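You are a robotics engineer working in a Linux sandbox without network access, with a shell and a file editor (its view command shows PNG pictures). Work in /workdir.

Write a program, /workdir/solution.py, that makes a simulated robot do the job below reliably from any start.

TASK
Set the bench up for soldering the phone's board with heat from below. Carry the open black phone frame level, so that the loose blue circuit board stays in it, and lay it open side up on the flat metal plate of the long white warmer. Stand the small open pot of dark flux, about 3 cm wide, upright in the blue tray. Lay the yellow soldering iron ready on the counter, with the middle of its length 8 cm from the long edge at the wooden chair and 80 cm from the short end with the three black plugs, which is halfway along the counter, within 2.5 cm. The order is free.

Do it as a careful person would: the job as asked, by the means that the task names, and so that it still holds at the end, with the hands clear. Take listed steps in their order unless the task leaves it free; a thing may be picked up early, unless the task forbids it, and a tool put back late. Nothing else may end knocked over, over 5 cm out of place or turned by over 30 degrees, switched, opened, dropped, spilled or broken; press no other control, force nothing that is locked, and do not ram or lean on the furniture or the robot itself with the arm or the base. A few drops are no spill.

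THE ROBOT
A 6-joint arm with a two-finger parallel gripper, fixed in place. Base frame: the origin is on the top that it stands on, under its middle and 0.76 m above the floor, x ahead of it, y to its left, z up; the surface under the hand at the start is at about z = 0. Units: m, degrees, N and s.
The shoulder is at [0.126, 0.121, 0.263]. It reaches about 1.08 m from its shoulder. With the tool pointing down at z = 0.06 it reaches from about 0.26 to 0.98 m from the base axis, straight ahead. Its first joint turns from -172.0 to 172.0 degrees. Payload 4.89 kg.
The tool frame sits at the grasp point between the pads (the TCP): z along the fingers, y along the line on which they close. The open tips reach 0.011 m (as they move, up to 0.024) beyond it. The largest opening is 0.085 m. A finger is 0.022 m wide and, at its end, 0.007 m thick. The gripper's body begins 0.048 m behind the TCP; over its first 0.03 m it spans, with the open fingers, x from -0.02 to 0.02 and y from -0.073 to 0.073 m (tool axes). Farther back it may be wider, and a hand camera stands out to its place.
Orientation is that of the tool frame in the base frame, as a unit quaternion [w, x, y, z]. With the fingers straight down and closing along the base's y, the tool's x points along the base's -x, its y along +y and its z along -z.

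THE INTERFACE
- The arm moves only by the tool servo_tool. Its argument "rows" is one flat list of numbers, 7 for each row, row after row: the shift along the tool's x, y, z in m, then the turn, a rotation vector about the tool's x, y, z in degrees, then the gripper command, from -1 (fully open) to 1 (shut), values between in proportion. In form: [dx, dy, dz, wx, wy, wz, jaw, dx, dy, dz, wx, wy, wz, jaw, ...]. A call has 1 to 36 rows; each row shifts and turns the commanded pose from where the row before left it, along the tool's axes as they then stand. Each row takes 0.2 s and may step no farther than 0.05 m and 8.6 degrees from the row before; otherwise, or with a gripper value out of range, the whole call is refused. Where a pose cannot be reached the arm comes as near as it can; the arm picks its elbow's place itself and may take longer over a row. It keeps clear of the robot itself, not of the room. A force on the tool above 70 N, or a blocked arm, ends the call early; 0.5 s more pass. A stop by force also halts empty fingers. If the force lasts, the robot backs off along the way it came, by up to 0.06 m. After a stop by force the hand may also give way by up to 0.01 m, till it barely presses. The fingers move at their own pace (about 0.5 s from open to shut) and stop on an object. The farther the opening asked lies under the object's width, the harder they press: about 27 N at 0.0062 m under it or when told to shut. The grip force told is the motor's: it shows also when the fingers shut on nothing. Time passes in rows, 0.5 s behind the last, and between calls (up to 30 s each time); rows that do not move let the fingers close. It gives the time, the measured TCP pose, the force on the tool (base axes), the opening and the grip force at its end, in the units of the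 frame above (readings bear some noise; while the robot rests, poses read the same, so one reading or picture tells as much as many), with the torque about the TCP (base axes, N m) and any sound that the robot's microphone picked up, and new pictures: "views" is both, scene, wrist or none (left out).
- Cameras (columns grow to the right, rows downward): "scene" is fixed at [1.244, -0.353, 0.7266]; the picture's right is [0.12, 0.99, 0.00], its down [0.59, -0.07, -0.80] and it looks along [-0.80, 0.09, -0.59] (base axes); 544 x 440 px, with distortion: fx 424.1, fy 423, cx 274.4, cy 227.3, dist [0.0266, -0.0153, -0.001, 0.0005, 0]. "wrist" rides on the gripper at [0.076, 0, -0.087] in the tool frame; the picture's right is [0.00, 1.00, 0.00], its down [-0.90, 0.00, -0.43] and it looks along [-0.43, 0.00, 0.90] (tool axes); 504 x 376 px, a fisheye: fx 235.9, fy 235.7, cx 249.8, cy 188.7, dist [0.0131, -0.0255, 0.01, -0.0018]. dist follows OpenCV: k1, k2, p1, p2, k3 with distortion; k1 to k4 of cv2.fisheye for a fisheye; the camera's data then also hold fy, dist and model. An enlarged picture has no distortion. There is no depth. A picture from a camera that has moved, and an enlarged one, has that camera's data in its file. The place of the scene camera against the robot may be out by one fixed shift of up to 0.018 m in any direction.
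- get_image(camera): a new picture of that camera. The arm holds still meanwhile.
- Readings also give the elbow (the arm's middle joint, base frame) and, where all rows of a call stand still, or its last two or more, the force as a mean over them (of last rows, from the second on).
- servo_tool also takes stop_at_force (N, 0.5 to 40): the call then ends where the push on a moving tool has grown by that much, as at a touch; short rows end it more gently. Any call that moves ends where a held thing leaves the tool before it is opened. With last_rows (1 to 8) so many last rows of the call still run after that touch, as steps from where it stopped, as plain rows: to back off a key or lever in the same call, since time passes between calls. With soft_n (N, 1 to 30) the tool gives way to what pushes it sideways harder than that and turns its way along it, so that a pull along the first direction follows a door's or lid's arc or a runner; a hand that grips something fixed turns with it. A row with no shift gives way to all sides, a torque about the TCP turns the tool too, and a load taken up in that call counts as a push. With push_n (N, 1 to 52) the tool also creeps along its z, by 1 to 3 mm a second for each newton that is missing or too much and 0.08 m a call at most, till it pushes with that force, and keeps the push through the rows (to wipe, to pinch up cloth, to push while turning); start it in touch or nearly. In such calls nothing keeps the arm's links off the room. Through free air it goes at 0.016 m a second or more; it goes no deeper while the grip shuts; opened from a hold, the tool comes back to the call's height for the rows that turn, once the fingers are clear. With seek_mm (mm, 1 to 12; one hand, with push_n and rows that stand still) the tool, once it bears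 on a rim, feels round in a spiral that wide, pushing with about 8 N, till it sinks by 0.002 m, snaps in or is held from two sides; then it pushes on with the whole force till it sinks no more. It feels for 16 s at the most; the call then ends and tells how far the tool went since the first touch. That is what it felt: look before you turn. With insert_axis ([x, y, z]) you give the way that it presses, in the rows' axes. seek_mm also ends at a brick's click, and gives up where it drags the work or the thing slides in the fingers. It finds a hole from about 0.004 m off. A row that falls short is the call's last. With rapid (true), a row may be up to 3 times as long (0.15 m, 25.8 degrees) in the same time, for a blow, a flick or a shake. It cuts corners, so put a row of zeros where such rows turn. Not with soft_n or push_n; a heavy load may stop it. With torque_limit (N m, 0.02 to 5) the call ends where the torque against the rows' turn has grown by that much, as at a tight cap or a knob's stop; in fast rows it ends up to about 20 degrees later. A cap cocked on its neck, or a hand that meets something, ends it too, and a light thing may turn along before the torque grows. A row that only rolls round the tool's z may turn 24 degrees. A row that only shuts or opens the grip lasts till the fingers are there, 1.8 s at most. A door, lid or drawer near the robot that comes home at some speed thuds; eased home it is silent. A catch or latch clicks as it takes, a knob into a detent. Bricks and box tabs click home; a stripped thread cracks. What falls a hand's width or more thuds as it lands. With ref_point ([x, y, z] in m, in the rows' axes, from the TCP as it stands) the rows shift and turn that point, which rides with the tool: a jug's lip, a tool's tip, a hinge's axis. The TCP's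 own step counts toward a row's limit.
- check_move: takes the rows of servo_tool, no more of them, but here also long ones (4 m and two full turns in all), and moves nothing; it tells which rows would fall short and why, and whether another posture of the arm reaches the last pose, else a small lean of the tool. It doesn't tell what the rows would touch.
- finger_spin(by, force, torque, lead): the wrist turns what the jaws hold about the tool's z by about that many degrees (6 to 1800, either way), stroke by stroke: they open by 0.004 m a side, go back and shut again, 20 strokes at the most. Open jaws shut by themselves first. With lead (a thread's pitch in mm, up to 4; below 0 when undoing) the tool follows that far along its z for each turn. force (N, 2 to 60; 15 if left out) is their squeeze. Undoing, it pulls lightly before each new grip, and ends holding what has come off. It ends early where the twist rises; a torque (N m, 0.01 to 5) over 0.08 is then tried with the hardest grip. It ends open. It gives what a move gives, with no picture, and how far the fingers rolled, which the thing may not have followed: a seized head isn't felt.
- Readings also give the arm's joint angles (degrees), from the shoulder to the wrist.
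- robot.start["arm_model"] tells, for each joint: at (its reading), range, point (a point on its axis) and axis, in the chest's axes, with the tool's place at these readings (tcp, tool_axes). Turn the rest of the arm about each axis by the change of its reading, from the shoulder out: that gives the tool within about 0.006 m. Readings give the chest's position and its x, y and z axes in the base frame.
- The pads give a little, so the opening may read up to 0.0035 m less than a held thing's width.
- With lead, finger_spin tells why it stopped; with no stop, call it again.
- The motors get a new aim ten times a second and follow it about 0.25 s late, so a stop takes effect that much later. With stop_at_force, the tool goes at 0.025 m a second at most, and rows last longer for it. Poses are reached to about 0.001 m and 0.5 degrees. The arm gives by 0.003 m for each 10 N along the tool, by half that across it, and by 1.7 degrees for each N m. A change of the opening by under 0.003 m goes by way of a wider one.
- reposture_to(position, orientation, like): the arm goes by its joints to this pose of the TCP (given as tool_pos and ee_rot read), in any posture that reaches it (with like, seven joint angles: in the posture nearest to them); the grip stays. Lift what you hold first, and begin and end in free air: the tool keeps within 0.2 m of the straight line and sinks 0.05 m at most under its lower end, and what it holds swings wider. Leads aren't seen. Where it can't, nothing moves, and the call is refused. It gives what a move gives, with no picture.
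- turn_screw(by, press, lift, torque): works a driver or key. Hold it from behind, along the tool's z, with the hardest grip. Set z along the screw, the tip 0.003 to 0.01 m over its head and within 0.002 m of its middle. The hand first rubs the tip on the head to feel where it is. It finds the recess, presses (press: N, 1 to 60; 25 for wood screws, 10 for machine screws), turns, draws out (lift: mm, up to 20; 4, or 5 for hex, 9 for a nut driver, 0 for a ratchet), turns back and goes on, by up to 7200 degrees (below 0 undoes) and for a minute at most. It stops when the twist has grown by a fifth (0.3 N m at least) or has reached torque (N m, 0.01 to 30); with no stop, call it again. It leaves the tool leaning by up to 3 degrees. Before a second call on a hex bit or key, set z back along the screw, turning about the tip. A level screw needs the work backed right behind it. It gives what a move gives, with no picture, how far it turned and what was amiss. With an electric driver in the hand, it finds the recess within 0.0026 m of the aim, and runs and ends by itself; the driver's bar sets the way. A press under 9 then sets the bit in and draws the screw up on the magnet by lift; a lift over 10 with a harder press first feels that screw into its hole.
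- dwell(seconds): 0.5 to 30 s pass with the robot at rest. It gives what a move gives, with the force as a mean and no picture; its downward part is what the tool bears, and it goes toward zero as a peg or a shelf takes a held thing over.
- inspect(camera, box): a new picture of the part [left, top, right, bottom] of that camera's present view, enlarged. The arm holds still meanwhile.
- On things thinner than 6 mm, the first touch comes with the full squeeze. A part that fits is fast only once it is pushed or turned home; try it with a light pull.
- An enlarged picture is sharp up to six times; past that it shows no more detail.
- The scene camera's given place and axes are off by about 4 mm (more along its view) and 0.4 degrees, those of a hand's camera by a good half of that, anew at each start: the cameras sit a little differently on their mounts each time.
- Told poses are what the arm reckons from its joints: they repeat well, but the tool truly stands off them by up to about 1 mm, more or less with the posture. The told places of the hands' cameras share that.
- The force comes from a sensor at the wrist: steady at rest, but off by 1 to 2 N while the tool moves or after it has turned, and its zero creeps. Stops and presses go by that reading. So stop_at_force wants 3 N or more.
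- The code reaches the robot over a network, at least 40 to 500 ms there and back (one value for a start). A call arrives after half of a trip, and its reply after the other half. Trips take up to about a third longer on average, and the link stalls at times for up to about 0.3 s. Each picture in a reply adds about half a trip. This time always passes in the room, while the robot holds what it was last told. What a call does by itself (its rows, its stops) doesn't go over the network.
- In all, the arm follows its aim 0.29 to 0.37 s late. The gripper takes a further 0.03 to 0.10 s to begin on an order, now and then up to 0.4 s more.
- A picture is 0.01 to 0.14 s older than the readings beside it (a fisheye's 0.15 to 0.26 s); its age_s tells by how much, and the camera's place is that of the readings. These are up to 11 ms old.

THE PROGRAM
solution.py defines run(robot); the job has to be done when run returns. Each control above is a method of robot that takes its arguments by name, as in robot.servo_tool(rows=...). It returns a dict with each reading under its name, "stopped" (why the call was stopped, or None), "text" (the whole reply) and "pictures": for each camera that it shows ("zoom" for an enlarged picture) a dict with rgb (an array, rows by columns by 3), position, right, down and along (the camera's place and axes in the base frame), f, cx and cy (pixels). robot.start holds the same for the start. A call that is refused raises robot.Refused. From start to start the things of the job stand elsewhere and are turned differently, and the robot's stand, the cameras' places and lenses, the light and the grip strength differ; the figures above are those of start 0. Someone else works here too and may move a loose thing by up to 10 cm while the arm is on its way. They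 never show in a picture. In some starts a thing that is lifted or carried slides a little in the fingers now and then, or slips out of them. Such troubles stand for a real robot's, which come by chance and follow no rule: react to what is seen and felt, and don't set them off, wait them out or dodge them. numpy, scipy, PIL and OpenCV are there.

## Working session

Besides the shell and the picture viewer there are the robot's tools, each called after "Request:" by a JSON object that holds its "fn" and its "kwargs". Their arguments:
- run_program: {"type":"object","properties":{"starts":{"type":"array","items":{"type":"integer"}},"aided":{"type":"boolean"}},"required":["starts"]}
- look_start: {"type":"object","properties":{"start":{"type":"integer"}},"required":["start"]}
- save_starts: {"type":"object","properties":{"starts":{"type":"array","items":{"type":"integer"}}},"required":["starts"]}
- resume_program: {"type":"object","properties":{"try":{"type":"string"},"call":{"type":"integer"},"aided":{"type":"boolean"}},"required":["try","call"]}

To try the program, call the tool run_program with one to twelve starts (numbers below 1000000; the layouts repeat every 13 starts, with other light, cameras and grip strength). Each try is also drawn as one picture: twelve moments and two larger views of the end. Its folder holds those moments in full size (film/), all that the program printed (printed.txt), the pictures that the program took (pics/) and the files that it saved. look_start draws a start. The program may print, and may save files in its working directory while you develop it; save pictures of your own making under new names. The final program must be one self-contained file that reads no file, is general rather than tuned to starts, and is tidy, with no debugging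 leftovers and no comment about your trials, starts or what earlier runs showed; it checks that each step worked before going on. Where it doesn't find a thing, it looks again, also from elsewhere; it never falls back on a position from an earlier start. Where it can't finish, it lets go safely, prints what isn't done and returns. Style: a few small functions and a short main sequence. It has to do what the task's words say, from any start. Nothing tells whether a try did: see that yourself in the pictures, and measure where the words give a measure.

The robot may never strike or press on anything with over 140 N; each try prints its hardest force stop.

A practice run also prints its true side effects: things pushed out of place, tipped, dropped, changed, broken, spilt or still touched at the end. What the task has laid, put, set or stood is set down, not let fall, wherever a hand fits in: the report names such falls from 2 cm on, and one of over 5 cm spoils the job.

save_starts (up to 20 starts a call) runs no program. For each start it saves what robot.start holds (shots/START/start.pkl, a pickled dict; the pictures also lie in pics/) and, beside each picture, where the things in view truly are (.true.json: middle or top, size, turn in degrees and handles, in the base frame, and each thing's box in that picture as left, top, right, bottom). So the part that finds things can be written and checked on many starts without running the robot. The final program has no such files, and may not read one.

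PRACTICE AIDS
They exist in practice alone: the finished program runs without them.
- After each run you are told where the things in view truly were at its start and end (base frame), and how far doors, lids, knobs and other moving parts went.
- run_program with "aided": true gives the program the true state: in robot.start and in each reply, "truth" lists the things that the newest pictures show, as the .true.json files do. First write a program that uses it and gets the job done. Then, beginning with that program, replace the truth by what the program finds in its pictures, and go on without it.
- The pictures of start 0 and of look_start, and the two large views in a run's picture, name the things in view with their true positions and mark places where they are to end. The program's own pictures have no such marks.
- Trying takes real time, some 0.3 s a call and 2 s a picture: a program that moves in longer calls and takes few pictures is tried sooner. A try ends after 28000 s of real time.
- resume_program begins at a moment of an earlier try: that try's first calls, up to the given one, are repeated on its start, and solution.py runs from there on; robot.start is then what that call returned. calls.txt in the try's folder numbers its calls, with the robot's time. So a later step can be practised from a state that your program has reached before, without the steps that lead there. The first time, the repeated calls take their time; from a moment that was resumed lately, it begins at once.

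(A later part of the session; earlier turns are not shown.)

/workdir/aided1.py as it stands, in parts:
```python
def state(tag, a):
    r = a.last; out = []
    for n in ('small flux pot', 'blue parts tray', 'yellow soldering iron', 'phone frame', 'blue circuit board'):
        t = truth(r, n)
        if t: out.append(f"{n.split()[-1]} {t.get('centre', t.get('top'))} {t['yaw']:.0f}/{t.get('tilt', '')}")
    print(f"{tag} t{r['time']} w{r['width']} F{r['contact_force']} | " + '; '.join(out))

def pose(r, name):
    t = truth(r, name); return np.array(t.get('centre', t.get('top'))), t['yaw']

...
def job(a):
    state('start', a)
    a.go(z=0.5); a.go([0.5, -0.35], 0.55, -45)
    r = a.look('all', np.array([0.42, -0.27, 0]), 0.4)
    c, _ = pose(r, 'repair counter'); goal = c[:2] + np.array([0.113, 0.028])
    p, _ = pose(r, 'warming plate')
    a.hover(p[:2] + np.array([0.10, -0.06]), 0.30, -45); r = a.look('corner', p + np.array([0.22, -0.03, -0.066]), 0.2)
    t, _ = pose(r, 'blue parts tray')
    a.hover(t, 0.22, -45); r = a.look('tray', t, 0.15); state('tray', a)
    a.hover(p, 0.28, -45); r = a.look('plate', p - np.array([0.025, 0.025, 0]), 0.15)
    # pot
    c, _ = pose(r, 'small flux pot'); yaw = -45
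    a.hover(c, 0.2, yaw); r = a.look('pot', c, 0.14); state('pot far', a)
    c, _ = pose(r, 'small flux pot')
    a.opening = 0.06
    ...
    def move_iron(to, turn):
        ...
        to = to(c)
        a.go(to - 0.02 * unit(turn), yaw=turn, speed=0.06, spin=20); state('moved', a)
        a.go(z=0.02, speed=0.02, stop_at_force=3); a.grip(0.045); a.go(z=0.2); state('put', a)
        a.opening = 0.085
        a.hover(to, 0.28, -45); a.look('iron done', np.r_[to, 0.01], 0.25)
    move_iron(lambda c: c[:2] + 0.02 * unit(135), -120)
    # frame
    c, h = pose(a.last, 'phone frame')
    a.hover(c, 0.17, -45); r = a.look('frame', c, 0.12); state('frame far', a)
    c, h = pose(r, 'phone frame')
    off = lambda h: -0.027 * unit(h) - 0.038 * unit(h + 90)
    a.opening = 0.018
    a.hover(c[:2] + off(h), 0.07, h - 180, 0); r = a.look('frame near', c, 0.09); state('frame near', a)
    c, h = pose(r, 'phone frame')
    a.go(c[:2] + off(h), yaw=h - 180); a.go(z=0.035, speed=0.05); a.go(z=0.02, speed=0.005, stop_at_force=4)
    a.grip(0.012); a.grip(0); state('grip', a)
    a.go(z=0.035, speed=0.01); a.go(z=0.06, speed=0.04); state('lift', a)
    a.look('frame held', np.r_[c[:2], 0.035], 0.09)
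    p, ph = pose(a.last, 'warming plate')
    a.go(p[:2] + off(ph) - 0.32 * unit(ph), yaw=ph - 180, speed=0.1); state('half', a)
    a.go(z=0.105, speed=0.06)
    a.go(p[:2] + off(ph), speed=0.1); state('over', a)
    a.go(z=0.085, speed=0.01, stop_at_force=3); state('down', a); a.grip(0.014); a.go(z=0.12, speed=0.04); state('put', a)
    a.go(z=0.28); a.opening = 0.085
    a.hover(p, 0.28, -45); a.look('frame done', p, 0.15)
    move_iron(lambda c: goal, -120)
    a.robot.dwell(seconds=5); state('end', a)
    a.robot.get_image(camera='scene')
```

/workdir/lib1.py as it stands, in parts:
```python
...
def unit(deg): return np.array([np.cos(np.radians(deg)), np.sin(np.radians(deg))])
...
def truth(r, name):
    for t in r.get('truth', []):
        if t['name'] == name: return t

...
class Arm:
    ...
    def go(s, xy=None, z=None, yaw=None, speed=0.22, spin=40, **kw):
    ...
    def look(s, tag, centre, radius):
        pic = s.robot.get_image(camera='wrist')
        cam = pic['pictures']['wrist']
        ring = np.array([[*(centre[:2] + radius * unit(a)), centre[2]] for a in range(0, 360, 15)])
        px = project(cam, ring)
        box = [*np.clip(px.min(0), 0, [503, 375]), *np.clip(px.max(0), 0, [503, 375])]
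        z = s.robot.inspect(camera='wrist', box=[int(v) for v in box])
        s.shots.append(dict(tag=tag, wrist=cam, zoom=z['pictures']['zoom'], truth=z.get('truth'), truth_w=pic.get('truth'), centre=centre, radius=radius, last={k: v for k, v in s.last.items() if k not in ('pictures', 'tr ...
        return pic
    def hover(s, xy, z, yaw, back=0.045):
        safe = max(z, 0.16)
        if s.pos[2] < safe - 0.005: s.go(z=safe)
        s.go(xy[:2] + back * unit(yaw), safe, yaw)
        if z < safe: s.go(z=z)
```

View /workdir/tmp/a.png

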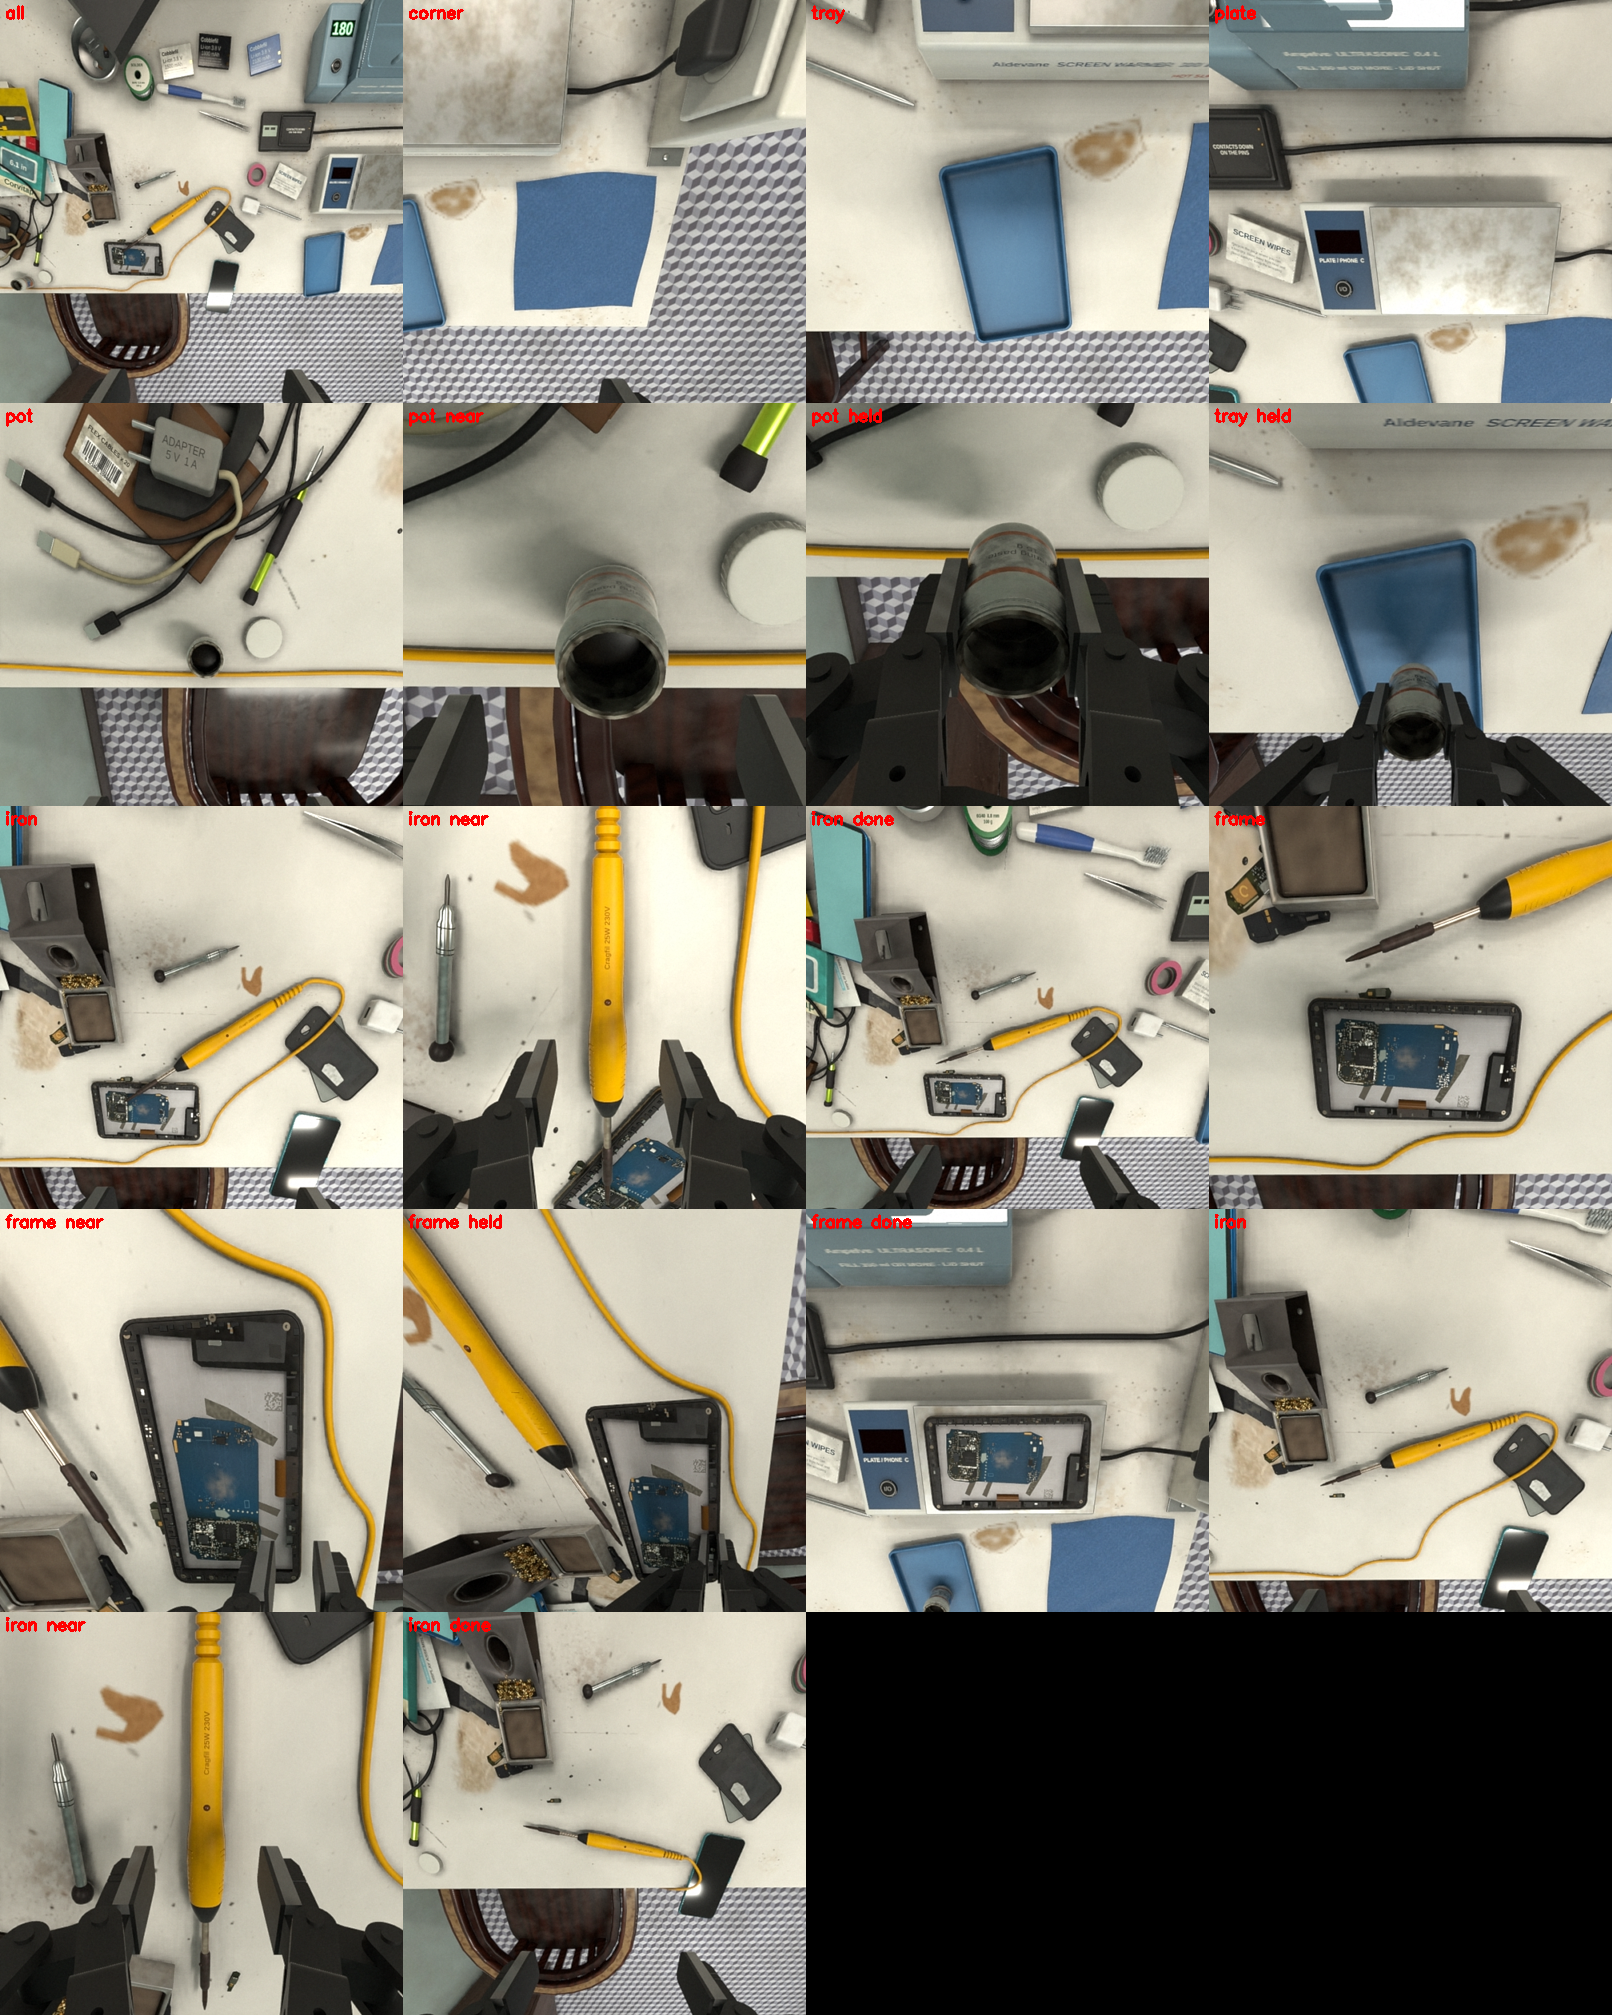

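```bash
cd /workdir && ls runs/012_start0 runs/016_start0; tail -12 runs/012_start0/calls.txt | cut -c1-200; python - <<'E'
import pickle
for n in range(13):
    try: s=pickle.load(open(f'shots/{n}/start.pkl','rb'))
    except Exception as e: print(n,e); continue
    print(n,s['tool_pos'],s['ee_rot'])
E
```

```text
runs/012_start0:
calls.txt
film
film.png
pics
printed.txt
solution.py

runs/016_start0:
calls.txt
film
film.png
pics
printed.txt
solution.py
98 136.9 s inspect
99 138.9 s servo_tool
100 139.1 s inspect
101 141.2 s servo_tool
102 141.4 s inspect
103 144.0 s servo_tool
104 145.6 s servo_tool
105 147.2 s servo_tool
106 148.9 s servo_tool
107 151.3 s servo_tool
108 151.6 s get_image
109 151.9 s inspect
0 [0.5363, -0.1066, 0.2891] [0.0, 0.0, 1.0, 0.0]
1 [0.3671, -0.3532, 0.3118] [0.0, 0.0, 1.0, 0.0]
2 [0.4085, -0.2478, 0.2968] [0.0, 0.0, 1.0, 0.0]
3 [0.5577, -0.0586, 0.3143] [0.0, 0.0, 1.0, 0.0]
4 [0.468, -0.2834, 0.2798] [0.0, 0.0, 1.0, 0.0]
5 [0.078, -0.4252, 0.3561] [-0.001, 0.0, 1.0, -0.001]
6 [0.533, -0.2067, 0.287] [0.0, 0.0, 1.0, 0.0]
7 [Errno 2] No such file or directory: 'shots/7/start.pkl'
8 [0.5031, -0.0707, 0.372] [0.0, 0.0, 1.0, 0.0]
9 [0.4528, 0.0819, 0.3012] [0.001, 0.001, 1.0, 0.0]
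10 [0.198, -0.4422, 0.3726] [0.0, 0.0, 1.0, 0.0]
11 [0.2398, -0.5004, 0.362] [0.0, 0.0, 1.0, 0.0]
12 [0.3015, -0.5322, 0.3278] [0.0, 0.0, 1.0, 0.0]
```

```bash
cd /workdir && grep -h "^PATH" runs/01[0-6]_start0/solution.py; python - <<'E'
s=open('aided1.py').read()
s=s.replace("""    a.go(z=0.5); a.go([0.5, -0.35], 0.55, -45)
    r = a.look('all', np.array([0.42, -0.27, 0]), 0.4)
    c, _ = pose(r, 'repair counter'); goal = c[:2] + np.array([0.113, 0.028])
""","""    a.go(z=0.48)
    a.look('first', np.r_[a.pos[:2] - [0.1, 0], 0], 0.45)
    a.go([0.5, -0.3], 0.5, -45)
    r = a.look('all', np.array([0.42, -0.27, 0]), 0.4)
    c, _ = pose(r, 'repair counter'); goal = c[:2] + np.array([0.113, 0.028])
    U, V = unit(45), unit(135)
    for u in (-0.3, 0.1, 0.5):
        a.go(goal + u * U + 0.0 * V, 0.36, -45)
        r = a.look('survey', np.r_[goal + u * U + 0.07 * V, 0], 0.25)
""")
s=s.replace("a.hover(p[:2] + np.array([0.10, -0.06]), 0.30, -45); r = a.look('corner', p + np.array([0.22, -0.03, -0.066]), 0.2)","r = a.look('corner', np.r_[goal + 0.75 * U, 0], 0.18)")
s=s.replace("move_iron(lambda c: goal, -120)","move_iron(lambda c: goal, -110)")
s=s.replace("    a.hover(c, 0.17, -45); r = a.look('frame', c, 0.12)","    a.hover(c, 0.17, -45); r = a.look('frame', c, 0.12)")
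s=s.replace("a.go(z=0.105, speed=0.06)","a.go(z=0.115, speed=0.06); state('risen', a)")
s=s.replace("a.go(z=0.085, speed=0.01, stop_at_force=3)","a.look('plate held', p, 0.13); a.go(z=0.085, speed=0.01, stop_at_force=3)")
s=s.replace("    a.robot.get_image(camera='scene')\n","")
s=s.replace("""    return np.array(t.get('centre', t.get('top'))), t['yaw']""","XX")
s=s.replace("""    t = truth(r, name); return np.array(t.get('centre', t.get('top'))), t['yaw']""","""    t = truth(r, name) or SEEN[name]; return np.array(t.get('centre', t.get('top'))), t['yaw']""")
s="SEEN = {}\n"+s
open('aided2.py','w').write(s)
l=open('lib1.py').read()
l=l.replace("        s.shots.append(","        for t in pic.get('truth') or []: SEEN[t['name']] = t\n        s.shots.append(")
open('lib2.py','w').write(l)
E
cat lib2.py aided2.py > solution.py; grep -n "SEEN" solution.py
```

```text
PATH = [(0.11, 0.15, 15, 0.06), (0.11, 0.10, 15, 0.06), (0, 0.08, 15, 0.05)]
PATH = [(0.11, 0.15, 15, 0.06), (0.11, 0.10, 15, 0.06), (0, 0.08, 15, 0.05)]
PATH = [(0.06, 0.16, 30, 0.06), (0.06, 0.11, 30, 0.06), (0, 0.08, 28, 0.045)]
PATH = [(0.03, 0.18, 25, 0.16), (0.03, 0.09, 25, 0.16), (0, 0.08, 25, 0.045)]
PATH = [(0.11, 0.16, 25, 0.06), (0.10, 0.12, 28, 0.06), (0, 0.08, 28, 0.04)]
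PATH = [(0.11, 0.16, 25, 0.06), (0.10, 0.12, 28, 0.06), (0.06, 0.135, 28, 0.045), (0.03, 0.125, 28, 0.028), (0, 0.08, 28, 0.028)]
PATH = [(0.03, 0.18, 25, 0.15), (0.04, 0.09, 25, 0.15), (0.03, 0.09, 25, 0.09), (0.0, 0.115, 25, 0.028), (0, 0.08, 25, 0.028)]
66:        for t in pic.get('truth') or []: SEEN[t['name']] = t
74:SEEN = {}
84:    t = truth(r, name) or SEEN[name]; return np.array(t.get('centre', t.get('top'))), t['yaw']
```

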